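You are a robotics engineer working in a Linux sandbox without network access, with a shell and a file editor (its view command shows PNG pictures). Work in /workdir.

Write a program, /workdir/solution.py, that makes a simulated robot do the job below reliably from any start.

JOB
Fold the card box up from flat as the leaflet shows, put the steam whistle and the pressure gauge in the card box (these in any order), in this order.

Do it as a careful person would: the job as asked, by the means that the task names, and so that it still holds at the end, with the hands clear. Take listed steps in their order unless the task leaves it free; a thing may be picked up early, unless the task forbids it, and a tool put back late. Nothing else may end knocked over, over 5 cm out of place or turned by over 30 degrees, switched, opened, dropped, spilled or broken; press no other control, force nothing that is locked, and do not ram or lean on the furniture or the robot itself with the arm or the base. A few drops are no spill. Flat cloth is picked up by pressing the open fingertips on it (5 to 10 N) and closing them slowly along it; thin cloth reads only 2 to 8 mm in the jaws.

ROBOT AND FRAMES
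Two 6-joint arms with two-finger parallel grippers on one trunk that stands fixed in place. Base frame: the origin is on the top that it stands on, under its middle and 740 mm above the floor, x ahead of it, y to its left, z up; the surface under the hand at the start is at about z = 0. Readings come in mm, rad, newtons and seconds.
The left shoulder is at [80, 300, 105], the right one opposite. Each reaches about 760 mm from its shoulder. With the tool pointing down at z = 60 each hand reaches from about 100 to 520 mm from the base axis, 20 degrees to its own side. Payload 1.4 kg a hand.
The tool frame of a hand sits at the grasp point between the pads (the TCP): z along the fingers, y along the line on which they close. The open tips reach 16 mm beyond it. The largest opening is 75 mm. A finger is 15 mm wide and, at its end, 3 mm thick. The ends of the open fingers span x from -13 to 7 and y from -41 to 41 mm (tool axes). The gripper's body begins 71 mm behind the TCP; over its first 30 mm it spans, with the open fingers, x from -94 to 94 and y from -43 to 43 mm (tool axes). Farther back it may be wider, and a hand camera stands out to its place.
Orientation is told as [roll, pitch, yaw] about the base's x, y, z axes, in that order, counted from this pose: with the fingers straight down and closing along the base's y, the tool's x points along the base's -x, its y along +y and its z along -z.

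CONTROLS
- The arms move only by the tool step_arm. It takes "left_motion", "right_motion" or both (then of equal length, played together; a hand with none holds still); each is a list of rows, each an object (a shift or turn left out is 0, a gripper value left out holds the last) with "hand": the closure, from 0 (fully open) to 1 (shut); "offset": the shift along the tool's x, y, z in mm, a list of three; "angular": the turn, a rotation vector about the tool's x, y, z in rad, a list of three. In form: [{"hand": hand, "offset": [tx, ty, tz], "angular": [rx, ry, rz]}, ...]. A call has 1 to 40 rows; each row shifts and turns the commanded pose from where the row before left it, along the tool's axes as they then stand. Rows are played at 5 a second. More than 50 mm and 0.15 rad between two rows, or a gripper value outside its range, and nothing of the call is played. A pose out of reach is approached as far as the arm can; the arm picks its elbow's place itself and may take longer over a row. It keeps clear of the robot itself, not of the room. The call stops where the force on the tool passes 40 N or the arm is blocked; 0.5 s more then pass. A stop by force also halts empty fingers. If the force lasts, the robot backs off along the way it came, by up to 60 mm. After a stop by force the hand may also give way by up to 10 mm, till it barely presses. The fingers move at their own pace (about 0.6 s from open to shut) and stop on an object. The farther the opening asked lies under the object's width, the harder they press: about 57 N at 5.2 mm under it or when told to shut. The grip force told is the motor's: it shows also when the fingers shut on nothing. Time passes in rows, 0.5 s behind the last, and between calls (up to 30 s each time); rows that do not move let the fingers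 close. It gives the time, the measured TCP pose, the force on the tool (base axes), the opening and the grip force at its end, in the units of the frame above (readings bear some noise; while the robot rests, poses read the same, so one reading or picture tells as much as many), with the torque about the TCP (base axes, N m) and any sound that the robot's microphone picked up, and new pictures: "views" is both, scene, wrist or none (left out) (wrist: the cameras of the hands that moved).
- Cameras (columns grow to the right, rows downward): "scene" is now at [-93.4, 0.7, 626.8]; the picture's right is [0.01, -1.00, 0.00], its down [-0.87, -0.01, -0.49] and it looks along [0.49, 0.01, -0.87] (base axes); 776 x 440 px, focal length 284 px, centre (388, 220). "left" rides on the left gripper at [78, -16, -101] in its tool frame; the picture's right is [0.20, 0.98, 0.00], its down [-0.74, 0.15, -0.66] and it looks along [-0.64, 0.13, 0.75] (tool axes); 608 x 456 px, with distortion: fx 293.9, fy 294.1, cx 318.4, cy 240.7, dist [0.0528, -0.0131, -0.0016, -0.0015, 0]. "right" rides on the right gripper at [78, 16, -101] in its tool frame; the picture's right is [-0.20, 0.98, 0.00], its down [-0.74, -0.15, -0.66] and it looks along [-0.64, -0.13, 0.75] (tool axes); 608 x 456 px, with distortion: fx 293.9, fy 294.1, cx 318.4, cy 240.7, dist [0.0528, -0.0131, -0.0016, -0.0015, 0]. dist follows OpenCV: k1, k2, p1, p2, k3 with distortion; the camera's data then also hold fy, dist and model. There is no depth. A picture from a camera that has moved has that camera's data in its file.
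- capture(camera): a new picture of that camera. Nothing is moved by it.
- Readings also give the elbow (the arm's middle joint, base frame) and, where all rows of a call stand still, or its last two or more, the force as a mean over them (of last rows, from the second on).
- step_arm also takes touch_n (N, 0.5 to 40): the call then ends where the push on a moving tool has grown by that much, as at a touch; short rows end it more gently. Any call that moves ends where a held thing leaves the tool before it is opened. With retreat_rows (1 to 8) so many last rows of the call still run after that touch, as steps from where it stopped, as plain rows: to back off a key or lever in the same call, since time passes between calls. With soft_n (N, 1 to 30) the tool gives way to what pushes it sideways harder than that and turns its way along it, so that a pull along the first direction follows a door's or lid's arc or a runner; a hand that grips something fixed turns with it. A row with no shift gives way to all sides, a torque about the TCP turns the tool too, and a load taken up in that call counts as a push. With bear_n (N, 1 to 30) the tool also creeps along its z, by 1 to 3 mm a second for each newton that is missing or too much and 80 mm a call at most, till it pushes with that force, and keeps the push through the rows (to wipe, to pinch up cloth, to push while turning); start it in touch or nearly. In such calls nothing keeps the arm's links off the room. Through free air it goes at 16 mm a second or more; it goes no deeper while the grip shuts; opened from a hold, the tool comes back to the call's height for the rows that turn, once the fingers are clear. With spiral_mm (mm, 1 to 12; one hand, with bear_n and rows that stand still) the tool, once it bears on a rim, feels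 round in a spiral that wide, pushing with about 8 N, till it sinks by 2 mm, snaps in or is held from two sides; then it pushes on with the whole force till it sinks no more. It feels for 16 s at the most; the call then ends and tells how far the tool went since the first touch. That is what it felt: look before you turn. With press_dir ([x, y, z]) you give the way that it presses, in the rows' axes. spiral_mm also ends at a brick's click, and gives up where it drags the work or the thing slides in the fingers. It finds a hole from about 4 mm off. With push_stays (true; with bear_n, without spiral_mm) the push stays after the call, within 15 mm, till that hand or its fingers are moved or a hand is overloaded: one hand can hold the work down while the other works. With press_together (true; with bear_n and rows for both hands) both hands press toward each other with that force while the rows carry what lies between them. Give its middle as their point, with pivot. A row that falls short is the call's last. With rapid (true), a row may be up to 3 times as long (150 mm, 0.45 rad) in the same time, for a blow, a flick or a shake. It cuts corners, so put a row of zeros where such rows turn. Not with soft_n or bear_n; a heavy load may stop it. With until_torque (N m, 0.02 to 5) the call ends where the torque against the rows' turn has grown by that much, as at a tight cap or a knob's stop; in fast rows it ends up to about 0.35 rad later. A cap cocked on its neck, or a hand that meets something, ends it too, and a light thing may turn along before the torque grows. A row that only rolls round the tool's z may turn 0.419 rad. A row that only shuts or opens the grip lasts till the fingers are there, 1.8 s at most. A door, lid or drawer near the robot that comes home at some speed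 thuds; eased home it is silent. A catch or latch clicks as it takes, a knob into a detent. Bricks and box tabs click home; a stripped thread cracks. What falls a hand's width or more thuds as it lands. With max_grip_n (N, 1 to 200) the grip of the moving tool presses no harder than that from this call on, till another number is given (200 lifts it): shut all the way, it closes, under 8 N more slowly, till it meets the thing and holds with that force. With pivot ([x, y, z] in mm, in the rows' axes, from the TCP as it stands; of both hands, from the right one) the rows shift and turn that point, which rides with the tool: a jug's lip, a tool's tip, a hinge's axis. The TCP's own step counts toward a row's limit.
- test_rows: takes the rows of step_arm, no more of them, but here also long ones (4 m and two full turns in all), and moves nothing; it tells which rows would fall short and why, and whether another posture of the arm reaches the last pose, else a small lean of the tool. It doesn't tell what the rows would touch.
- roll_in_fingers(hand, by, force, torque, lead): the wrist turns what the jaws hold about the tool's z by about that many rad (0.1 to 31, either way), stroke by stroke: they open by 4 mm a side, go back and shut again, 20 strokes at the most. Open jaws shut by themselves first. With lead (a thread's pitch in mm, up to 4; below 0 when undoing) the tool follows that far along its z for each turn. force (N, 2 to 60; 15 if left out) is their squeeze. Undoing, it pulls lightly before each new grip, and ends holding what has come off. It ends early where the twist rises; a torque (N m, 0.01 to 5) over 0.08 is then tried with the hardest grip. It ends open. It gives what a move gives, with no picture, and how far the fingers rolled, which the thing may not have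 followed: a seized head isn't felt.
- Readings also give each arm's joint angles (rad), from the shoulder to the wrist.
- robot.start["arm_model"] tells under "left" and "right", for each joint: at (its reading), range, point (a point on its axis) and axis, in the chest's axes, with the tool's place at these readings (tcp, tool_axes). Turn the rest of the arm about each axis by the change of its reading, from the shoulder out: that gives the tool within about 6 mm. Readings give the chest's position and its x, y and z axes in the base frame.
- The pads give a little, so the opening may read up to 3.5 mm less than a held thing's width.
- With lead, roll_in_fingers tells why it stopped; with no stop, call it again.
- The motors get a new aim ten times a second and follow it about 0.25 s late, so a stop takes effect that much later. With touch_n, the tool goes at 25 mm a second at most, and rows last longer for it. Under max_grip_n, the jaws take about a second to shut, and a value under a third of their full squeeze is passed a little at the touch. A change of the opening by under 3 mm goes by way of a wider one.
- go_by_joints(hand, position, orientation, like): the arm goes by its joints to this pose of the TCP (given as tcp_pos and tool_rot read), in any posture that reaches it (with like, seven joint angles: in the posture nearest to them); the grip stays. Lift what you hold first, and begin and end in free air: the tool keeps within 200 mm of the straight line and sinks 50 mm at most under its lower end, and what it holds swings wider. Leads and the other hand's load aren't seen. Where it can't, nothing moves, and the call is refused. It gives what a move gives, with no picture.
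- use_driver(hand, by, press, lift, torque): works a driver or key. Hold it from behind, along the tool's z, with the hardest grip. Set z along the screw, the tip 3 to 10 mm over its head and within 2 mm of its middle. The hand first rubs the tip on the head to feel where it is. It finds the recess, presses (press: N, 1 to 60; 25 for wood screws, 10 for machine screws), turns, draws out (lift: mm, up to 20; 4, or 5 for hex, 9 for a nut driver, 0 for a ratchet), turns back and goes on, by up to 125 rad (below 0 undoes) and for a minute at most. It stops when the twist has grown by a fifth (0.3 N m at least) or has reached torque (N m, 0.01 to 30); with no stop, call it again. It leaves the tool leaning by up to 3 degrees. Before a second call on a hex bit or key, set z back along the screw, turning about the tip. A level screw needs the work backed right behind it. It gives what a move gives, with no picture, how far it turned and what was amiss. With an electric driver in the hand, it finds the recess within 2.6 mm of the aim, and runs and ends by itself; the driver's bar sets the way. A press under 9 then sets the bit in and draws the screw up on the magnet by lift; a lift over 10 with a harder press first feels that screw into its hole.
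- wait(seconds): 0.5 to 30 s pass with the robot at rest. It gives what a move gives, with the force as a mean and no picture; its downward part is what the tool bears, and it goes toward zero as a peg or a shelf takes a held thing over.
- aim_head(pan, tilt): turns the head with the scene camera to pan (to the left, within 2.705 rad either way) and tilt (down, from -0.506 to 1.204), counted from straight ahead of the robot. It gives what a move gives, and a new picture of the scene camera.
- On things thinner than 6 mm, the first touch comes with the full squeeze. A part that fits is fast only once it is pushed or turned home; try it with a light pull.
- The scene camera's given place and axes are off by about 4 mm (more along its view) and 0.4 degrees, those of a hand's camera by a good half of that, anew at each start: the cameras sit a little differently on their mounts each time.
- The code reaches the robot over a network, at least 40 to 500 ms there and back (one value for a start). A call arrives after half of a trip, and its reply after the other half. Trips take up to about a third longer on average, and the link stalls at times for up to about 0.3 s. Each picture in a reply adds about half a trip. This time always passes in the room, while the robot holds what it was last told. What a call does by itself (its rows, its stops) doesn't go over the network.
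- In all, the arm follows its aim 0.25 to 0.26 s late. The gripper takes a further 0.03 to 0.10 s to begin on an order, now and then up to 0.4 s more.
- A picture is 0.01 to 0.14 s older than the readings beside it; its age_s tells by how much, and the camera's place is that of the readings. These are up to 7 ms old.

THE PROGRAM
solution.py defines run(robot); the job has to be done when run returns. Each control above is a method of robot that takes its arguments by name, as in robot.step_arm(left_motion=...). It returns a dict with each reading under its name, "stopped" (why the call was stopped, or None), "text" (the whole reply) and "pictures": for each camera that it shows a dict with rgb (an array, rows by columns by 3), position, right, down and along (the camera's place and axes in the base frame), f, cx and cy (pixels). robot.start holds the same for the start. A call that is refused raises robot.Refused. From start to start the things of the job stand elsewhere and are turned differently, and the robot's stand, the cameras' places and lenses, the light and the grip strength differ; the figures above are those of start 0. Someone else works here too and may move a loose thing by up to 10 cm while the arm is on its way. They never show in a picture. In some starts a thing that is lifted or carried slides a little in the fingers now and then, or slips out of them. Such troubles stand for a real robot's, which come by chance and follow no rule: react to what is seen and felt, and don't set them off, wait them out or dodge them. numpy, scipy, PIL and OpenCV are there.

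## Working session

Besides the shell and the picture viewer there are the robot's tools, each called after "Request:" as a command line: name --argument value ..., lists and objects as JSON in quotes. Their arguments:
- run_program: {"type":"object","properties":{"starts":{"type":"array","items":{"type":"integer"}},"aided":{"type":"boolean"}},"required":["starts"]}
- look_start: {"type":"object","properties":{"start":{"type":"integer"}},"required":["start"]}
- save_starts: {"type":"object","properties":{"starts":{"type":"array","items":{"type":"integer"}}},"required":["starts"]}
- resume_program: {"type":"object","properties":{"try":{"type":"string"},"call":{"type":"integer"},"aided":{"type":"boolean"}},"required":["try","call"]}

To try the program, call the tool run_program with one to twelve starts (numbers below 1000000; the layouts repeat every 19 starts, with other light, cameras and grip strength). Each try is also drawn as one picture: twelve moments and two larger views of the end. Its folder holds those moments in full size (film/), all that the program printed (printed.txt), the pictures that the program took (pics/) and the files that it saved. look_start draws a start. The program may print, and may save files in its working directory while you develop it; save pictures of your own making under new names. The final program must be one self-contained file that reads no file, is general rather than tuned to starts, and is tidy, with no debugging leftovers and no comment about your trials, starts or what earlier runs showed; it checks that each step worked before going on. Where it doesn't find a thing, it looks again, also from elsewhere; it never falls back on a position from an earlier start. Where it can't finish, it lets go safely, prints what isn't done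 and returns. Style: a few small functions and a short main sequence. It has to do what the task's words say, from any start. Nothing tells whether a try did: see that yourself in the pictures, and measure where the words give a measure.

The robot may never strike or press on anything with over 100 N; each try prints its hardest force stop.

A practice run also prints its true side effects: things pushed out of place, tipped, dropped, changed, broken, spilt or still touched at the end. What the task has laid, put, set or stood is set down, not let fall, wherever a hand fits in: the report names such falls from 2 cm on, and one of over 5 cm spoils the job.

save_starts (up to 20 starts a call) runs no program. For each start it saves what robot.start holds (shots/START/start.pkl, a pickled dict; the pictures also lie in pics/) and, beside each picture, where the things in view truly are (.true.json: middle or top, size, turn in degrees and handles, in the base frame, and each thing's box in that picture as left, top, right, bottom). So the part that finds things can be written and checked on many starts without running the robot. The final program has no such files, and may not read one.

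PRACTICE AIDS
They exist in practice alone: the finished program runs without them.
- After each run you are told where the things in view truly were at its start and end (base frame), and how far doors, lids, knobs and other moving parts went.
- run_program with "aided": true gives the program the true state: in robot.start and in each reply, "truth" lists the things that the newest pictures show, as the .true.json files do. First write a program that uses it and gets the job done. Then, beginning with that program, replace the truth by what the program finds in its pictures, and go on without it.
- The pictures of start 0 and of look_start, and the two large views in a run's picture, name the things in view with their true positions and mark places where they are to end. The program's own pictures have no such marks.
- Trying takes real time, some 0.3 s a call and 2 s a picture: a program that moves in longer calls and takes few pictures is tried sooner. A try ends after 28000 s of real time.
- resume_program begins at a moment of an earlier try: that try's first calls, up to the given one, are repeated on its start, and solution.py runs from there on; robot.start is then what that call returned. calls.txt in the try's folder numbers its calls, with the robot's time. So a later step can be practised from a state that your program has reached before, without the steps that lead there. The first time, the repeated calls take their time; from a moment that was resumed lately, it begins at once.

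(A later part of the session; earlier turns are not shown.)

```bash
cd /workdir && cat src/d_world.py src/e_move.py
```

```text
# ---------------------------------------------------------------- seeing the box

BOX, FOLDS, HEAD = slice(0, 3), slice(3, 15), slice(27, 33)
SLACK = {LEFT: slice(15, 21), RIGHT: slice(21, 27)}


def card_coloured(rgb):
    red, green, blue = np.moveaxis(np.asarray(rgb, np.float32), -1, 0)
    return (red - green > 0.06 * red) & (green > blue) & (red > 45)


def find_edges(image, pixels, normals, reach):
    """For every pixel, how far along its normal the card's face ends, and whether it does."""
    steps = np.arange(-reach.max() - 3, reach.max() + 3.01, 0.5)
    line = pixels[:, None] + steps[:, None] * normals[:, None]
    side = normals[:, None, ::-1] * (1, -1)
    colours = sum(cv2.remap(image, (line + k * side).astype(np.float32), None, cv2.INTER_LINEAR,
                            borderMode=cv2.BORDER_REPLICATE) for k in (-1, 0, 1)) / 3
    red, steps = colours[..., 0], steps[6:-6]
    drop = (red[:, 4:-8] - red[:, 8:-4]) / (red[:, 4:-8] + 20) * card_coloured(colours[:, :-12])
    score = (np.minimum(drop, 0.5) * np.exp(-0.5 * (steps / reach[:, None]) ** 2) + 0.2 * drop)
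    best, rows = np.argmax(score * (np.abs(steps) <= reach[:, None]), 1), np.arange(len(pixels))
    slope = np.pad(red[:, 5:-7] - red[:, 7:-5], ((0, 0), (1, 1)), constant_values=-1e3)
    for _ in range(3):
        best = best + np.argmax([slope[rows, best + k] for k in range(3)], 0) - 1
    before, peak, after = (slope[rows, best + k] for k in range(3))
    shift = np.clip(0.25 * (before - after) / np.minimum(before - 2 * peak + after, -1e-6), -0.25, 0.25)
    return steps[best] + shift, drop[rows, best] > 0.13


class World:
    """A Kalman estimate of the box's place, its folds, and what the arms and the head misread."""

    def __init__(self, arms):
        self.arms = arms
        self.state = np.zeros(33)
        self.cover = np.diag(np.r_[30, 30, 0.2, [0.01] * 12, [np.radians(3)] * 12, [3] * 3, [0.006] * 3] ** 2)

    def doubt(self, part, spread):
        index = np.arange(len(self.state))[part]
        self.cover[index, index] += np.square(spread)

    def fold(self, hinge):
        return self.state[FOLDS][HINGES.index(hinge)]

    def expect(self, hinge, angle, spread):
        index = FOLDS.start + HINGES.index(hinge)
        self.state[index] = angle
        self.cover[index, :] = self.cover[:, index] = 0
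        self.cover[index, index] = spread ** 2

    def frame(self, state=None):
        x, y, yaw = (self.state if state is None else state)[BOX]
        return turn(UP * yaw), vec(x, y, 0)

    def panels(self, state=None):
        state = self.state if state is None else state
        return panel_frames(dict(zip(HINGES, state[FOLDS])), *self.frame(state))

    def true_joints(self, arm, state=None):
        return arm.joints + (self.state if state is None else state)[SLACK[arm.side]]

    def camera(self, picture, arm, state=None):
        state = self.state if state is None else state
        if arm is None:
            given, error = Camera(picture), state[HEAD]
            return Camera(picture, given.position + error[:3] @ given.axes, given.axes @ turn(error[3:] @ given.axes).T)
        tcp, tool = arm.chain(self.true_joints(arm, state))[:2]
        return Camera(picture, tcp + tool @ arm.mount[0], arm.mount[1] @ tool.T)

    def robot_mask(self, camera, viewer):
        mask = np.zeros(camera.rgb.shape[:2], np.uint8)
        for arm in self.arms.values():
            tcp, tool, points, _ = arm.chain(self.true_joints(arm))
            hulls = [hull @ tool.T + tcp for hull in hand_hulls(arm.width)]
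            if arm is viewer:
                hulls = hulls[:4]
            else:
                cube = 30 * np.r_[np.eye(3), -np.eye(3)] * 1.4
                hulls += [np.r_[a + cube, b + cube] for a, b in zip(points[:4], points[1:5])]
            layer = np.zeros_like(mask)
            for hull in hulls:
                pixels = camera.project(hull)
                if (pixels > -9999).all():
                    cv2.fillConvexPoly(layer, cv2.convexHull(pixels.astype(np.int32)), 1)
            mask |= cv2.dilate(layer, np.ones((9, 9), np.uint8))
        return mask

    def edges_in_view(self, camera, arm, state):
        """The cut edges that a camera should see: pixels, normals, and how they shift with the state."""
        frames = self.panels(state)
        rotation = np.array([frames[p][0] for p in PANELS])[EDGE_PANEL]
        origin = np.array([frames[p][1] for p in PANELS])[EDGE_PANEL]
        place = np.einsum("nij,nj->ni", rotation[..., :2], EDGE_POINT) + origin
        sight = camera.position - place
        facing = (sight * rotation[..., 2]).sum(1) / np.linalg.norm(sight, axis=1)
        place += rotation[..., 2] * THICK * (facing > 0)[:, None]
        pixels = camera.project(place)
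        keep = np.flatnonzero(camera.inside(pixels) & (np.abs(facing) > 0.1))
        keep = keep[~hidden(frames, camera.position, place[keep], EDGE_PANEL[keep])]
        place, pixels, rotation = place[keep], pixels[keep], rotation[keep]
        shift = np.stack([camera.project(place + 0.1 * axis) - pixels for axis in np.eye(3)], -1) / 0.1
        along = np.einsum("nai,nij,nj->na", shift, rotation[..., :2], EDGE_ALONG[keep])
        out = np.einsum("nai,nij,nj->na", shift, rotation[..., :2], EDGE_ALONG[keep, ::-1] * (1, -1))
        normals = along[:, ::-1] * (1, -1) / np.maximum(np.linalg.norm(along, axis=1, keepdims=True), 1e-9)
        normals *= np.sign((normals * out).sum(1))[:, None]
        gain = np.einsum("na,nai->ni", normals, shift)

        def about(points, axes):
            return np.einsum("ni,nki->nk", gain, np.cross(axes, place[:, None] - points))

        jacobian = np.zeros((len(keep), len(state)))
        jacobian[:, BOX] = np.c_[gain[:, :2], about(frames["floor"][1][None], UP[None])]
        creases = np.array([(frames[h][0] @ SHAPE[h][1] + frames[h][1], frames[h][0] @ SHAPE[h][2]) for h in HINGES])
        jacobian[:, FOLDS] = np.radians(about(creases[:, 0], creases[:, 1])) * CARRIES[EDGE_PANEL[keep]]
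        if arm is None:
            jacobian[:, HEAD] = -np.c_[gain @ camera.axes.T, about(camera.position[None], camera.axes)]
        else:
            jacobian[:, SLACK[arm.side]] = -about(*arm.chain(self.true_joints(arm, state))[2:])
        return pixels, normals, jacobian, EDGE_PANEL[keep]

    def fit(self, views, state=None):
        """Fit the state to the card's edges in (picture, arm) views; give it, its covariance and the matches."""
        images = [cv2.GaussianBlur(picture["rgb"].astype(np.float32), (0, 0), 0.7) for picture, _ in views]
        masks = [self.robot_mask(self.camera(picture, arm), arm) for picture, arm in views]
        state = (self.state if state is None else state).copy()
        prior = np.linalg.inv(self.cover)
        for limit in (40, 28, 18, 12, 8, 5, 3, 2.5, 2.5):
            found = []
            for (picture, arm), image, mask in zip(views, images, masks):
                camera = self.camera(picture, arm, state)
                pixels, normals, jacobian, owners = self.edges_in_view(camera, arm, state)
                if not len(pixels):
                    continue
                reach = np.clip(2.5 * np.sqrt(((jacobian @ self.cover) * jacobian).sum(1)), 2.5, limit)
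                offset, good = find_edges(image, pixels, normals, reach)
                at = np.clip(pixels + normals * offset[:, None], 0, np.array(mask.shape[::-1]) - 1)
                good &= camera.inside(at) & (mask[at[:, 1].astype(int), at[:, 0].astype(int)] == 0)
                free = mask[pixels[:, 1].astype(int), pixels[:, 0].astype(int)] == 0
                found.append((offset, jacobian, good, reach / 4, owners, free))
            if not found:
                return self.state, self.cover, np.zeros(len(PANELS)), np.zeros(len(PANELS))
            offset, jacobian, good, scale, owners, free = (np.concatenate(part) for part in zip(*found))
            step = np.zeros(len(state))
            for _ in range(6):
                weight = good / (scale ** 2 + (offset - jacobian @ step) ** 2) / 3
                information = prior + (jacobian.T * weight) @ jacobian
                step = np.linalg.solve(information, jacobian.T @ (weight * offset) + prior @ (self.state - state))
            state += step
        matched = good & (np.abs(offset - jacobian @ step) < 1.3)
        return (state, np.linalg.inv(information), np.bincount(owners[matched & free], minlength=len(PANELS)),
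                np.bincount(owners[free], minlength=len(PANELS)))


def finger_apex(camera, guess):
    """The pixel of a fingertip's end near a guess, or None."""
    x, y = np.round(guess).astype(int)
    patch = cv2.resize(camera.rgb[y - 20:y + 30, x - 22:x + 23].astype(np.float32), None, fx=4, fy=4,
                       interpolation=cv2.INTER_CUBIC).max(-1)
    patch = cv2.GaussianBlur(patch, (0, 0), 2)
    finger, ground = np.percentile(patch[-60:], 25), np.percentile(patch[:40], 30)
    if ground - finger < 12:
        return None
    _, labels = cv2.connectedComponents((patch < finger + 0.5 * (ground - finger)).astype(np.uint8))
    rows, columns = np.nonzero(labels == np.bincount(labels[-1], minlength=2)[1:].argmax() + 1)
    if not len(rows) or rows.min() < 8:
        return None
    end = rows < rows.min() + 8
    return vec(x - 22, y - 20) + (vec(columns[end].mean(), rows.min()) + 0.5) / 4 - 0.5


def measure_mount(arm, picture):
    """Where the hand's camera sits on the tool, put right by the open fingertips that it sees."""
    tcp, tool = arm.chain(arm.joints)[:2]
    given = Camera(picture)
    camera = Camera(picture, (given.position - tcp) @ tool, given.axes @ tool)
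    arm.mount = camera.position, camera.axes
    ends = np.array([(7, side * (arm.width / 2 + 1.3), 14) for side in (-1, 1)])
    seen = [finger_apex(camera, pixel) for pixel in camera.project(ends)]
    if any(pixel is None for pixel in seen):
        return False
    jacobian = np.stack([(camera.project(ends - axis) - camera.project(ends)).ravel() for axis in np.eye(3)], 1)
    error = (np.array(seen) - camera.project(ends)).ravel()
    shift = np.linalg.solve(jacobian.T @ jacobian + 0.1 * np.eye(3), jacobian.T @ error)
    if np.abs(error - jacobian @ shift).max() > 2 or np.linalg.norm(shift) > 9:
        return False
    arm.mount = camera.position + shift, camera.axes
    return True


# ---------------------------------------------------------------- moving

class Pose:
    """Where the fingertips go, how the hand is turned, its opening, and the force that it applies."""

    def __init__(self, tip, tool, gap=0.0, force=(0, 0, 0), torque=(0, 0, 0)):
        self.tip, self.tool, self.gap, self.force, self.torque = vec(*tip), tool, gap, vec(*force), vec(*torque)

    def moved(self, shift=(0, 0, 0), **changes):
        return Pose(**{**vars(self), "tip": self.tip + shift, **changes})

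    def within(self, rotation, origin):
        return Pose(origin + rotation @ self.tip, rotation @ self.tool, self.gap,
                    rotation @ self.force, rotation @ self.torque)

    def toward(self, other, share):
        def between(name):
            return getattr(self, name) * (1 - share) + getattr(other, name) * share

        return Pose(between("tip"), self.tool @ turn(share * turn_vector(self.tool.T @ other.tool)),
                    other.gap, between("force"), between("torque"))


class Cell:
    """The robot, moved in true poses: what the arms misread, their friction and their softness are allowed for."""

    def __init__(self, robot):
        self.robot = robot
        self.arms = {side: Arm(robot.start, side) for side in NAME}
        self.world = World(self.arms)
        self.reply = robot.start
        for arm in self.arms.values():
            arm.read(robot.start)
            measure_mount(arm, robot.start["pictures"][arm.name])

    def take(self, reply):
        self.reply = reply
        for arm in self.arms.values():
            before = arm.joints
            arm.read(reply)
            moved = np.abs(arm.joints - before)
            self.world.doubt(SLACK[arm.side], np.minimum(moved, np.radians(0.2)) + 0.025 * moved)

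    def slack(self, side):
        return self.world.state[SLACK[side]]

    def meant(self, side):
        arm = self.arms[side]
        return Pose(*arm.tip(arm.meant + self.slack(side)), arm.gap, *arm.load)

    def actual(self, side):
        arm = self.arms[side]
        return Pose(*arm.tip(arm.joints + self.slack(side)), arm.width, *arm.load)

    def at_box(self, pose):
        return pose.within(*self.world.frame())

    def to_box(self, pose):
        rotation, origin = self.world.frame()
        return pose.within(rotation.T, -rotation.T @ origin)

    def reach(self, side, poses, joints=None):
        """The joint readings along poses, and the worst miss."""
        arm, slack = self.arms[side], self.slack(side)
        limits = arm.range + slack[:, None] + (0.04, -0.04)
        path, worst = [arm.meant if joints is None else joints], 0.0
        for pose in poses:
            joints, miss = arm.solve(pose.tip, pose.tool, path[-1] + slack, limits)
            path.append(joints - slack)
            worst = max(worst, miss)
        return path[1:], worst

    def move(self, paths, step=25.0, rest=1, loosely=False, **options):
        """Lead one or both hands through their poses (base frame), by about step mm a row."""
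        paths = {side: [self.meant(side)] + (path if isinstance(path, list) else [path]) for side, path in paths.items()}
        poses = {side: [] for side in paths}
        for leg in range(1, max(len(path) for path in paths.values()) + rest):
            legs = {side: (path[min(leg - 1, len(path) - 1)], path[min(leg, len(path) - 1)]) for side, path in paths.items()}
            count = max(max(np.linalg.norm(b.tip - a.tip) / step, np.linalg.norm(b.force - a.force) / 4,
                            np.linalg.norm(turn_vector(a.tool.T @ b.tool)) / min(0.12, step / 100), 1)
                        for a, b in legs.values())
            count = int(np.ceil(count - 1e-6))
            for side, (a, b) in legs.items():
                poses[side] += [a.toward(b, (i + 1) / count) for i in range(count)]
        reached = {side: self.reach(side, poses[side]) for side in paths}
        for side, (_, miss) in reached.items():
            if miss > 6 and not loosely:
                raise Trouble(f"a pose is out of the {NAME[side]} arm's reach")
        self.play({side: [(self.arms[side].lead(joints, pose.force, pose.torque), pose.gap)
                                 for joints, pose in zip(reached[side][0], poses[side])] for side in paths},
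                  loosely, **options)

    def go(self, side, poses, **options):
        """Lead one hand through poses given in the box's frame."""
        self.move({side: [self.at_box(pose) for pose in (poses if isinstance(poses, list) else [poses])]}, **options)

    def play(self, aims, loosely, restarts=8, **options):
        """Send (joint aim, opening) lists as rows. Card that springs in the fingers ends a call, and the rest is sent anew."""
        rows, steps = {side: [] for side in aims}, []
        for step, both in enumerate(zip(*aims.values())):
            count = max(self.arms[side].rows_needed(aim) for side, (aim, _) in zip(aims, both))
            steps += [step] * count
            for side, (aim, gap) in zip(aims, both):
                arm = self.arms[side]
                rows[side] += [arm.row_to(part, gap) for part in np.linspace(arm.aim, aim, count + 1)[1:]]
        for first in range(0, len(steps), 40):
            motions = {NAME[side] + "_motion": some[first:first + 40] for side, some in rows.items()}
            self.take(self.robot.step_arm(**motions, views="none", **options))
            why = self.reply["stopped"] or ("a pose was out of reach" if any("out of reach" in key for key in self.reply) else "")
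            sprung = re.search(r"row (\d+).*held thing", why)
            if sprung and restarts:
                note(self, why[:40], *aims)
                aims = {side: aims.get(side, [(arm.aim, arm.gap)] * (steps[-1] + 1))[steps[first + int(sprung[1]) - 1]:]
                        for side, arm in self.arms.items()}
                for arm in self.arms.values():
                    arm.aim, arm.adrift = arm.joints.copy(), True
                return self.play(aims, loosely, restarts - 1, **options)
            if why:
                for arm in self.arms.values():
                    arm.let_be()
                if loosely:
                    return
                raise Trouble(why)

    def anchor(self, side):
        """In free air, make the robot's commanded pose the arm's aim again."""
        arm = self.arms[side]
        tcp, tool = arm.chain(arm.aim)[:2]
        with contextlib.suppress(self.robot.Refused):
            self.take(self.robot.go_by_joints(
                hand=arm.name, position=tcp.tolist(), like=np.insert(arm.aim, 2, 0).tolist(),
                orientation=Rotation.from_matrix(tool @ TOOL_DOWN).as_euler("xyz").tolist()))
            arm.adrift = False

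    def withdraw(self, side, height=80.0):
        """Let go and draw the hand up and out of the work."""
        arm, here = self.arms[side], self.actual(side)
        if here.tip[2] < height - 15:
            opened = arm.width > 1
            upright = Pose(here.tip + UP, attitude(heading_of(here.tool), 10) if opened else here.tool, arm.width + 3 * opened)
            loose = upright.moved(gap=min(OPENING, arm.width + 20 * opened))
            self.move({side: [upright, loose, loose.moved((height - here.tip[2]) * UP)]}, step=15, loosely=True, max_grip_n=200)
        if arm.adrift:
            self.anchor(side)

    def settle(self, side, tolerance=0.8, tries=3):
        """Work off what friction has left of a move through free air."""
        arm = self.arms[side]
        for _ in range(tries):
            if np.linalg.norm(arm.tip(arm.meant)[0] - arm.tip(arm.joints)[0]) < tolerance:
                break
            error = (arm.meant - arm.joints) * (np.abs(arm.meant - arm.joints) > 0.0012)
            onward = error * arm.lag > 0
            lag = np.where(error == 0, arm.lag, np.sign(error) * FRICTION_LAG)
            arm.trim = arm.trim + error * np.where(onward & (lag == arm.lag), 1, 0.5)
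            arm.lag = lag
            self.move({side: self.meant(side)}, rest=1)

    def picture(self, side=None):
        name = NAME.get(side, "scene")
        return self.robot.capture(camera=name)["pictures"][name], self.arms.get(side)

    def look(self, *sides):
        """Bring the estimate up to date from the named hands' cameras (None: the head's)."""
        views = [self.picture(side) for side in sides]
        state, cover, matched, expected = self.world.fit(views)
        if matched.sum() >= 25 and matched.sum() > 0.5 * expected.sum():
            self.world.state, self.world.cover = state, cover
            return True
        return False
```

```bash
cd /workdir && cat src/f_fold.py dev/dbg.py
```

```text
# ---------------------------------------------------------------- folding

WORK_PLACE = vec(257, 0, 0)      # x, y and yaw of the box where both arms reach all its creases
FLAP = 48.0                      # height of a wall
INNER, MIDDLE, OUTER = -1, 0, 1


def set_after(bend):
    """The angle that a crease springs back to."""
    return max(0.0, 0.6 * (bend - 15))


class Crease:
    """A level crease of the box, and poses of a hand whose fingers close across it."""

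    def __init__(self, side, point, out, heading, flap, clear):
        self.side, self.point, self.out, self.heading = side, vec(*point), vec(*out), heading
        self.flap, self.clear = flap, clear

    def ray(self, angle):
        return self.out * np.cos(np.radians(angle)) + UP * np.sin(np.radians(angle))

    def pose(self, point, finger, lean, span, pitch=0.0, force=(0, 0, 0), gap=None):
        """One finger's tip at a point, the tips leaning outward by lean and span apart."""
        tool = turn(np.cross(self.out, UP) * np.radians(lean)) @ attitude(self.heading, pitch)
        offset = finger * self.ray(lean) * span / 2
        return Pose(point - offset, tool, span if gap is None else gap, force, np.cross(offset, force))


def slide(cell, target):
    """Press both hands on the blank and slide it toward a place, turning it by 35 degrees at most."""
    here = cell.world.state[BOX].copy()
    swing = np.clip(target[2] - here[2], -0.6, 0.6)
    middle = vec(np.clip(target[0] + 10 - here[0], -25, 25), 0, THICK)
    spots = {side: turn(-UP * (here[2] + swing / 2)) @ (middle + (0, 98 * side, 0)) for side in NAME}

    def hands(place, height=0.0, press=0.0):
        return {side: Pose(turn(UP * place[2]) @ spots[side] + (*place[:2], height), attitude(-80 * side, 22), 0, -press * UP)
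                for side in NAME}

    def lead(stages, **options):
        cell.move({side: [stage[side] for stage in stages] for side in NAME}, **options)

    lead([hands(here, 80)])
    cell.look(LEFT, RIGHT, None)
    lead([hands(cell.world.state[BOX], 15)])
    cell.look(LEFT, RIGHT)
    here = cell.world.state[BOX].copy()
    there = vec(*target[:2], here[2] + swing)
    lead([hands(here), hands(here, 0, 7)], step=6, rest=0)
    cell.world.state[BOX] = there
    cell.world.doubt(BOX, vec(8, 8, 0.05))
    lead([hands(place, 0, 7) for place in np.linspace(here, there, 5)], step=12)
    ahead, way = hands(there, 0, 7), {side: hands(there)[side].tip - hands(here)[side].tip for side in NAME}
    goal = {side: hands(there)[side].tip + way[side] * min(1, 7 / (np.linalg.norm(way[side]) + 0.1)) for side in NAME}
    for _ in range(4):
        short = {side: (goal[side] - cell.actual(side).tip) * (1, 1, 0) for side in NAME}
        if max(np.linalg.norm(rest) for rest in short.values()) < 2.5:
            break
        ahead = {side: ahead[side].moved(short[side]) for side in NAME}
        lead([ahead], step=8)
    lead([hands(there, 0, 5), hands(there), hands(there, 80)], step=20)
    cell.look(LEFT, RIGHT, None)
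    note(cell, "free slid", LEFT, RIGHT)


def put_in_place(cell):
    for _ in range(5):
        if (np.abs(cell.world.state[BOX] - WORK_PLACE) < (12, 25, 0.12)).all():
            break
        slide(cell, WORK_PLACE)
    park(cell, LEFT)


def park(cell, side):
    cell.withdraw(side)
    cell.move({side: Pose((300, 290 * side, 110), attitude(-30 * side, 10), cell.arms[side].gap)}, step=40)


def fork(cell, crease, angle, lean, pitch, inset):
    """One finger holds the card down inside a crease; the other takes the flap's edge and rolls it up.

    A flap that already stands steeply slides in between the fingers and is laid over further.
    Gives the angle that the flap was bent to.
    """
    side, arm = crease.side, cell.arms[crease.side]
    press, grip = (28, 16) if angle < 15 else (18, 12)
    span = inset + crease.flap * np.cos(np.radians(angle + 3)) + THICK / 2 * np.sin(np.radians(angle))

    def pose(lean, span, press=0.0, gap=None, inset=inset):
        return crease.pose(crease.point - inset * crease.out + UP * THICK / 2, INNER, lean, span,
                           np.interp(lean, (0, 40), (min(pitch, 6), pitch)), -press * UP, gap)

    wide = span + 9
    cell.go(side, [pose(-3, wide).moved(crease.clear * UP), pose(-3, wide).moved(14 * UP)])
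    cell.look(side)
    cell.go(side, pose(-3, wide).moved(4 * UP), step=5)
    cell.settle(side)
    if angle < 15:
        cell.look(side)
    cell.go(side, [pose(-3, wide), pose(-3, wide, 12).moved(torque=(0, 0, 0)), pose(-3, span, 12, 0)], step=4, rest=6, max_grip_n=3)
    note(cell, "gripped", side)
    firm = pose(-3, arm.width, press, 0)
    cell.go(side, firm.moved(torque=firm.torque / 3), max_grip_n=6, rest=0)
    cell.go(side, firm.moved(torque=firm.torque / 3), max_grip_n=grip, rest=2)
    for parts in np.array_split(np.linspace(-3, lean, 5)[1:], 1 if angle < 15 else 4):
        slid, held = np.clip((span - arm.width - 15) / 3, 0, 6), arm.width
        cell.go(side, [pose(part, held - 1 - (part - parts[0]) / 7, np.interp(part, (15, 40), (press, 12)), 0, inset - slid)
                       for part in parts], step=14, rest=0, max_grip_n=grip)
    if angle < 20 and arm.width < span - 20:
        cell.withdraw(side, crease.clear + 10)
        return angle
    note(cell, f"rolled {lean}", side)
    for part in (lean, lean + 6):
        pinched = pose(part, max(arm.width - 4, 3), 10, 0, 4 if arm.width < 25 else inset)
        if angle < 20 or arm.width > (38 if part == lean else 25) or cell.reach(side, [cell.at_box(pinched)])[1] > 2:
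            break
        cell.go(side, pinched, step=6, rest=1, max_grip_n=22)
        lean = part
        note(cell, f"pinch {part}", side)
    held = arm.width
    if held < 25:
        cell.go(side, [pose(part, held, 8, 0, 4) for part in (lean - 15, lean - 30, 0)]
                + [pose(0, 30, 0, None, 8), pose(0, 40, 0, None, 12).moved(65 * UP)], step=15, max_grip_n=10)
        return 90 + lean - 1.2 * held
    cell.go(side, [pose(lean, span, 10) for span in np.arange(held + 4, held + 18, 4)]
            + [pose(lean, held + 16), pose(lean / 2, 70).moved(20 * UP), pose(0, 70).moved(crease.clear * UP)], step=15)
    return angle + 1.2 * (lean + 3)


def recover(cell, hinges):
    for side in NAME:
        cell.withdraw(side)
    for hinge in hinges:
        cell.world.expect(hinge, cell.world.fold(hinge) + 5, 20)
    cell.world.doubt(BOX, vec(10, 10, 0.05))
    cell.look(LEFT, RIGHT, None)
    note(cell, "free recovered")


def raise_wall(cell, wall):
    side, hinge = RIGHT, ("wall", wall)
    crease = Crease(side, (wall * HALF_WIDTH, 0, THICK / 2), (wall, 0, 0), -90 * side, WALL_EDGE - HALF_WIDTH, 45)
    cell.go(side, crease.pose(crease.point + 75 * UP, INNER, 0, 70, 10))
    cell.look(side)
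    for _ in range(12):
        angle = cell.world.fold(hinge)
        if angle > 58:
            return
        if cell.world.state[0] < WORK_PLACE[0] - 40:
            park(cell, side)
            put_in_place(cell)
        try:
            bend = fork(cell, crease, angle, 30 if angle < 3 else 40, 6 if wall == FAR else 25, 13 if angle < 15 else 10)
            cell.world.expect(hinge, max(angle, set_after(bend)), 8)
            cell.world.doubt(BOX, vec(6, 6, 0.03))
            cell.look(side, None)
            note(cell, "free", side)
        except Trouble as trouble:
            note(cell, str(trouble)[:60], side)
            recover(cell, [hinge])


def hold_down(cell, side, along=35.0, press=16.0):
    """Press the floor on the table with one hand, leaning away from the other."""
    spot = Pose((-6, side * along, THICK), attitude(0, 10, -20 * side))
    cell.go(side, spot.moved(vec(0, 20 * side, 80)))
    cell.look(side)
    cell.go(side, [spot.moved(10 * UP), spot, spot.moved(force=-press * UP)], step=12)


def against(frame, panel, point, tool, way, gap=0.0):
    """The pose in which fingers that come along a way just touch a panel's outer face near a point of it."""
    rotation, origin = frame
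    tip = rotation @ point + origin
    rim = (finger_rims(gap) - TIP) @ tool.T
    for _ in range(3):
        local = (tip + rim - origin) @ rotation
        local = local[within(SHAPE[panel][3], local, 1)]
        if len(local):
            tip = tip - way * local[:, 2].max() / (way @ rotation[:, 2])
    return Pose(tip, tool, gap)


def fold_ear(cell, hinge, bend=158.0):
    """Sweep an ear inward with the shut fingers, past the angle that it is to keep."""
    _, wall, side = hinge
    start = cell.world.fold(hinge)

    def behind(angle, back=0.0):
        frame = panel_frames({("wall", wall): cell.world.fold(("wall", wall)), hinge: angle})[hinge]
        way = frame[0][:, 2] * (1, 1, 0) / np.linalg.norm(frame[0][:2, 2])
        point = vec(wall * (HALF_WIDTH + 15), side * (EAR_CREASE + np.interp(angle, (45, 100), (45, 35))), 0)
        heading = side * (np.clip(105 - angle, 0, 45) if wall == NEAR else -np.clip(90 - angle, 0, 75))
        tilt = np.interp(angle, (40, 150), (-15, 5) if wall == NEAR else (4, -20))
        tool = turn(np.radians([-12 * side, tilt, 0])) @ attitude(heading)
        return against(frame, hinge, point, tool, way).moved(-back * way)

    cell.go(side, behind(start, 12).moved(55 * UP))
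    cell.look(side)
    cell.go(side, behind(start, 12), step=15)
    cell.go(side, [behind(angle) for angle in np.linspace(start, bend, 12)], step=8, rest=3)
    note(cell, "ear", side)
    cell.go(side, [behind(angle) for angle in np.arange(bend, set_after(bend), -15)] + [behind(set_after(bend), 6)], step=12)
    cell.go(side, behind(set_after(bend), 6).moved(55 * UP))
    cell.world.expect(hinge, set_after(bend), 12)
    cell.world.doubt(BOX, vec(2, 2, 0.03))
    cell.look(side)
    note(cell, "free ear", side)


def fold_ears(cell, side):
    hold_down(cell, -side)
    for wall in (NEAR, FAR):
        fold_ear(cell, ("ear", wall, side))
    park(cell, side)
    park(cell, -side)


def press_ears(cell, side, press=20.0, inward=120.0, lean=20.0):
    """Draw both ears of one end inward and press them on the floor: that stands the long walls upright."""
    def on_ears(share, along):
        tops = []
        for wall in (NEAR, FAR):
            folds = {hinge: cell.world.fold(hinge) for hinge in HINGES}
            folds["wall", wall] += max(0, share - 0.2) / 0.8 * (92 - folds["wall", wall])
            folds["ear", wall, side] += share * (inward - folds["ear", wall, side])
            rotation, origin = panel_frames(folds)["ear", wall, side]
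            tops.append(origin + rotation @ (wall * np.interp(along, (122.4, 147.5), (105.4, 91.6)), side * along, THICK / 2))
        return Pose(np.mean(tops, 0) + (0, 1.0 * side, 0), attitude(-90 * side, lean), min(tops[1][0] - tops[0][0] - THICK, OPENING),
                    -np.interp(share, (0, 0.25, 1), (4, 7, 11)) * UP)

    along = next((y for y in np.arange(128, 136) if on_ears(0, y).gap < OPENING), 136)
    above = on_ears(0, along).moved(force=(0, 0, 0))
    cell.go(side, above.moved(40 * UP), max_grip_n=200)
    for height in (14, 6):
        cell.look(side)
        cell.go(side, on_ears(0, along).moved(height * UP, force=(0, 0, 0)), step=10)
        cell.settle(side)
    cell.go(side, on_ears(0, along), step=4)
    behind = 0.0
    for shares in np.linspace(0, 1, 9)[1:].reshape(4, 2):
        poses = [on_ears(share, along) for share in shares]
        cell.go(side, [pose.moved((0, -side * behind, 0)) for pose in poses], step=3, rest=2)
        here = cell.to_box(cell.actual(side))
        behind = max(0.0, behind + 0.6 * side * (here.tip[1] - poses[-1].tip[1]))
        note(cell, f"press {shares[-1]}", side)
    cell.go(side, poses[-1].moved(here.tip - poses[-1].tip, force=(0, -2 * side, -press)), step=4, rest=2)
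    note(cell, "pressed", side)
    for wall in (NEAR, FAR):
        cell.world.expect(("wall", wall), 90, 8)
        cell.world.expect(("ear", wall, side), inward + 10, 10)


def lift_end(cell, side):
    """Bend the tip of an end flap off the table, so that a finger can get under it."""
    middle = (TOP_CREASE + INNER_CREASE) / 2
    crease = Crease(side, (0, side * middle, THICK / 2), (0, side, 0), 0, INNER_EDGE - middle, 62)
    hinges = ("top", side), ("inner", side)
    cell.go(side, crease.pose(crease.point + 75 * UP, INNER, 0, 70, 10))
    for _ in range(8):
        angle = sum(map(cell.world.fold, hinges))
        if angle > 7:
            return
        try:
            bend = fork(cell, crease, angle, 34, 5, 9)
            for hinge in hinges:
                cell.world.expect(hinge, max(cell.world.fold(hinge), bend / 8), 5)
            cell.world.doubt(BOX, vec(4, 4, 0.03))
            cell.look(side, None)
            note(cell, "free", side)
        except Trouble as trouble:
            note(cell, str(trouble)[:60], side)
            recover(cell, hinges)


def at_end(side, finger, out, height, lean, span, press=0.0, gap=None):
    """One fingertip at a distance out from an end's crease, the tips leaning toward the box."""
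    across = vec(0, side * np.cos(np.radians(lean)), -np.sin(np.radians(lean)))
    return Pose(vec(-8, side * (HALF_LENGTH + out), height) - finger * across * span / 2, attitude(0, 0, -side * lean),
                span if gap is None else gap, -press * UP)


def raise_end(cell, side):
    """Slide the lower finger under an end flap and swing the flap up."""
    def pose(out, height, lean=50, press=0.0):
        return at_end(side, OUTER, out, height, lean, 36, press)

    cell.go(side, [pose(115, 55, 20), pose(115, 20)])
    cell.look(side)
    cell.go(side, [pose(112, 2), pose(112, 2, press=3)], step=6)
    note(cell, "under", side)
    cell.go(side, pose(92, 2, press=2), step=5)
    note(cell, "in", side)
    cell.go(side, [pose(88, 14), pose(80, 36), pose(64, 60), pose(40, 78, 45), pose(8, 86, 40),
                   pose(-14, 80, 40), pose(-30, 68, 40)], step=12)
    note(cell, "raised", side)
    cell.go(side, [pose(-10, 80, 40), pose(20, 76, 45), pose(50, 62), pose(85, 45), pose(115, 40)], step=20)
    for part, angle in (("outer", 48), ("top", 14), ("inner", 16)):
        cell.world.expect((part, side), angle, 8)
    cell.look(side, None)
    note(cell, "free", side)


def roll_end(cell, side):
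    """Stand an end's outer wall up with one finger and roll its inner wall over with the other."""
    steps = [(-14, 80, 54, 56), (-38, 62, 42, 54, 1), (-40, 43, 25, 46, 4), (-36, 28, 10, 39, 5), (-27, 20, 3, 29, 4),
             (-17, 16, 0, 19, 3), (-9, 14, 0, 11, 2, 0)]
    cell.go(side, [at_end(side, INNER, *step) for step in ((105, 52, 52, 40), (66, 56, 52, 40), (24, 82, 54, 48))], step=15, max_grip_n=200)
    for step in steps:
        cell.go(side, at_end(side, INNER, *step), step=8, rest=2)
        note(cell, str(step[:2]), side)
    cell.picture(side)
    cell.go(side, at_end(side, INNER, -9, 14, 0, 11, 12, 0), rest=3)
    note(cell, "down", side)
    cell.go(side, at_end(side, INNER, -9, 14, 0, 11, 0, 0))
    cell.go(side, at_end(side, INNER, -16, 14, 0, 26), rest=3)
    note(cell, "open", side)
    cell.go(side, at_end(side, INNER, -16, 75, 0, 26), step=15)
    note(cell, "free", side)
    cell.picture(side)
import pickle, copy
LOG = open('log.txt', 'w'); REC = []
def log(*a, **k): print(*a, file=LOG, flush=True, **k)
def fmt(a, n=1): return '(' + ','.join(f'{x:.{n}f}' for x in a) + ')'
def true_state(c):
    T = {t['name']: t for t in c.reply.get('truth', []) or []}; out = {}
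    if not hasattr(c, 'flip') and 'card box' in T: c.flip = 1 if np.cos(np.radians(T['card box']['yaw'] + 90) - c.world.state[2]) > 0 else -1
    f = getattr(c, 'flip', 1); S = {-f: 'front', f: 'back'}; E = {f: 'left', -f: 'right'}
    for h in HINGES:
        n = {'wall': lambda: f'{S[h[1]]} wall', 'ear': lambda: f'{E[h[2]]} {S[h[1]]} ear', 'outer': lambda: f'{E[h[1]]} outer wall', 'top': lambda: f'{E[h[1]]} wall top', 'inner': lambda: f'{E[h[1]]} inner wall'}[h[0]]()
        if 'card box ' + n in T: out[h] = T['card box ' + n]['now']
    return out, T.get('card box')
def short(h): return {'wall': lambda: 'NF'[h[1] > 0], 'ear': lambda: 'e' + 'nf'[h[1] > 0] + 'rl'[h[2] > 0]}.get(h[0], lambda: h[0][0] + 'rl'[h[1] > 0])()
def show(c, tag, *sides, end='\n'):
    r = c.reply; t = f"[{tag}] {r['clock']:.0f}s #{getattr(c, 'calls', 0)}" + ''; R = c.world.frame()[0]
    for s in sides:
        a, m = c.to_box(c.actual(s)), c.to_box(c.meant(s))
        t += f" | {NAME[s][0]} {fmt(a.tip, 0)} e{fmt(a.tip - m.tip, 0)} F{fmt(R.T @ c.arms[s].force, 0)} w={a.gap:.0f}"
    f, b = true_state(c)
    t += ' | ' + ' '.join(f'{short(h)}={v:.0f}' for h, v in f.items() if abs(v) > 1.5)
    if b: t += f" box={int(b['centre'][0])},{int(b['centre'][1])},{int(b['centre'][2])},{b['yaw']:.0f},{b['tilt']}"
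    t += ''.join(f' !!{k[:22]}:{v[:40]}' for k, v in r.items() if isinstance(v, str) and k not in ('text', 'stopped') and not k.startswith('stop'))
    if 'click' in r.get('text', ''): t += ' CLICK'
    log(t, end=end)
class Spy:
    def __init__(s, robot): s.robot = robot; s.start = robot.start; s.cell = None; s.Refused = robot.Refused
    def __getattr__(s, name):
        def call(**kw):
            r = getattr(s.robot, name)(**kw); c = s.cell
            if c is not None:
                c.calls = getattr(c, 'calls', 0) + 1
                if 'click' in r.get('text', '') and name != 'capture': log('  SOUND', [(k, v) for k, v in r.items() if k != 'text' and 'click' in str(k) + (v if isinstance(v, (str)) else str(v) if isinstance(v, list) else '')])
                if 'truth' in r and name == 'capture': c.reply = dict(c.reply, truth=r['truth'])
                REC.append(dict(name=name, n=c.calls, r=r, arms={k: copy.deepcopy(vars(a)) for k, a in c.arms.items()}, state=c.world.state.copy(), cover=c.world.cover.copy(), true=true_state(c)))
            return r
        return call
def begin(robot, cheat=True):
    spy = Spy(robot)
    if 'SAVED' in globals():
        import base64, zlib
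        S = pickle.loads(zlib.decompress(base64.b64decode(SAVED))); c = Cell.__new__(Cell); c.robot = spy; spy.cell = c; c.reply = robot.start
        c.arms = {k: Arm.__new__(Arm) for k in NAME}
        for k in NAME: vars(c.arms[k]).update(S['arms'][k]); c.arms[k].read(robot.start)
        c.world = World(c.arms); vars(c.world).update(S['world']); vars(c).update(S['cell'])
        return c
    c = Cell(spy); spy.cell = c
    if cheat:
        t = next(t for t in robot.start['truth'] if t['name'] == 'card box')
        c.world.state[BOX] = t['centre'][0], t['centre'][1], wrap(np.radians(t['yaw'] + 90), np.pi)
        c.world.cover[:3, :3] = np.diag([1, 1, .01]) ** 2
    return c
def note(c, tag, *sides):
    show(c, tag, *sides, end='' if tag.startswith('free') else '\n')
    if tag.startswith('free'): log(' EST', ' '.join(f'{short(h)}={c.world.fold(h):.0f}' for h in HINGES if abs(c.world.fold(h)) > 1.5), fmt(c.world.state[:2], 0), round(np.degrees(c.world.state[2])))
def mark(c, tag):
    log('MARK', tag, c.calls)
    pickle.dump(dict(arms={k: vars(a) for k, a in c.arms.items()}, world={k: v for k, v in vars(c.world).items() if k != 'arms'}, cell={k: v for k, v in vars(c).items() if k not in ('arms', 'world', 'robot', 'reply')}), open(f'mark_{c.calls}.pkl', 'wb'))
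def sync(c, spread=2):
    for h, v in true_state(c)[0].items(): c.world.expect(h, v, spread if abs(v) > 1 else .3)
def run(robot):
    try: main(robot)
    except Exception as e:
        import traceback; log('EXC', repr(e), [(f.name, f.lineno) for f in traceback.extract_tb(e.__traceback__)], traceback.extract_tb(e.__traceback__)[1].line[:150])
    finally:
        for x in REC:
            if 'pictures' in x['r']: x['r'] = dict(x['r'], pictures={k: dict(p, rgb=cv2.imencode('.jpg', p['rgb'], [1, 97])[1]) for k, p in x['r']['pictures'].items()})
        pickle.dump(REC, open('rec.pkl', 'wb'))
def aided_looks():
    def look(c, *sides):
        views = [c.picture(side) for side in sides]
        if c.reply.get('truth'):
            for h, v in true_state(c)[0].items():
                if abs(v - c.world.fold(h)) > 3: c.world.expect(h, v, 2)
            b = true_state(c)[1]
            if b and np.hypot(*(c.world.state[:2] - b['centre'][:2])) > 12:
                c.world.state[BOX] = *b['centre'][:2], wrap(np.radians(b['yaw'] + 90), np.pi); c.world.doubt(BOX, vec(3, 3, .02))
        state, cover, matched, expected = c.world.fit(views)
        if matched.sum() >= 25 and matched.sum() > 0.5 * expected.sum():
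            c.world.state, c.world.cover = state, cover
            return True
        log('  look failed', sides, matched.sum(), expected.sum())
    Cell.look = look

def layout(robot):
    t = next(t for t in robot.start['truth'] if t['name'] == 'card box')
    L = [(286,-50),(372,-99),(336,-112),(313,13),(265,-60),(319,90),(282,194),(302,149),(213,-106),(280,-25),(266,-48),(155,-22),(315,-48),(237,11),(260,81),(233,8),(217,136),(398,-71),(234,42)]
    return int(np.argmin(np.linalg.norm(np.array(L) - t['centre'][:2], axis=1)))
```

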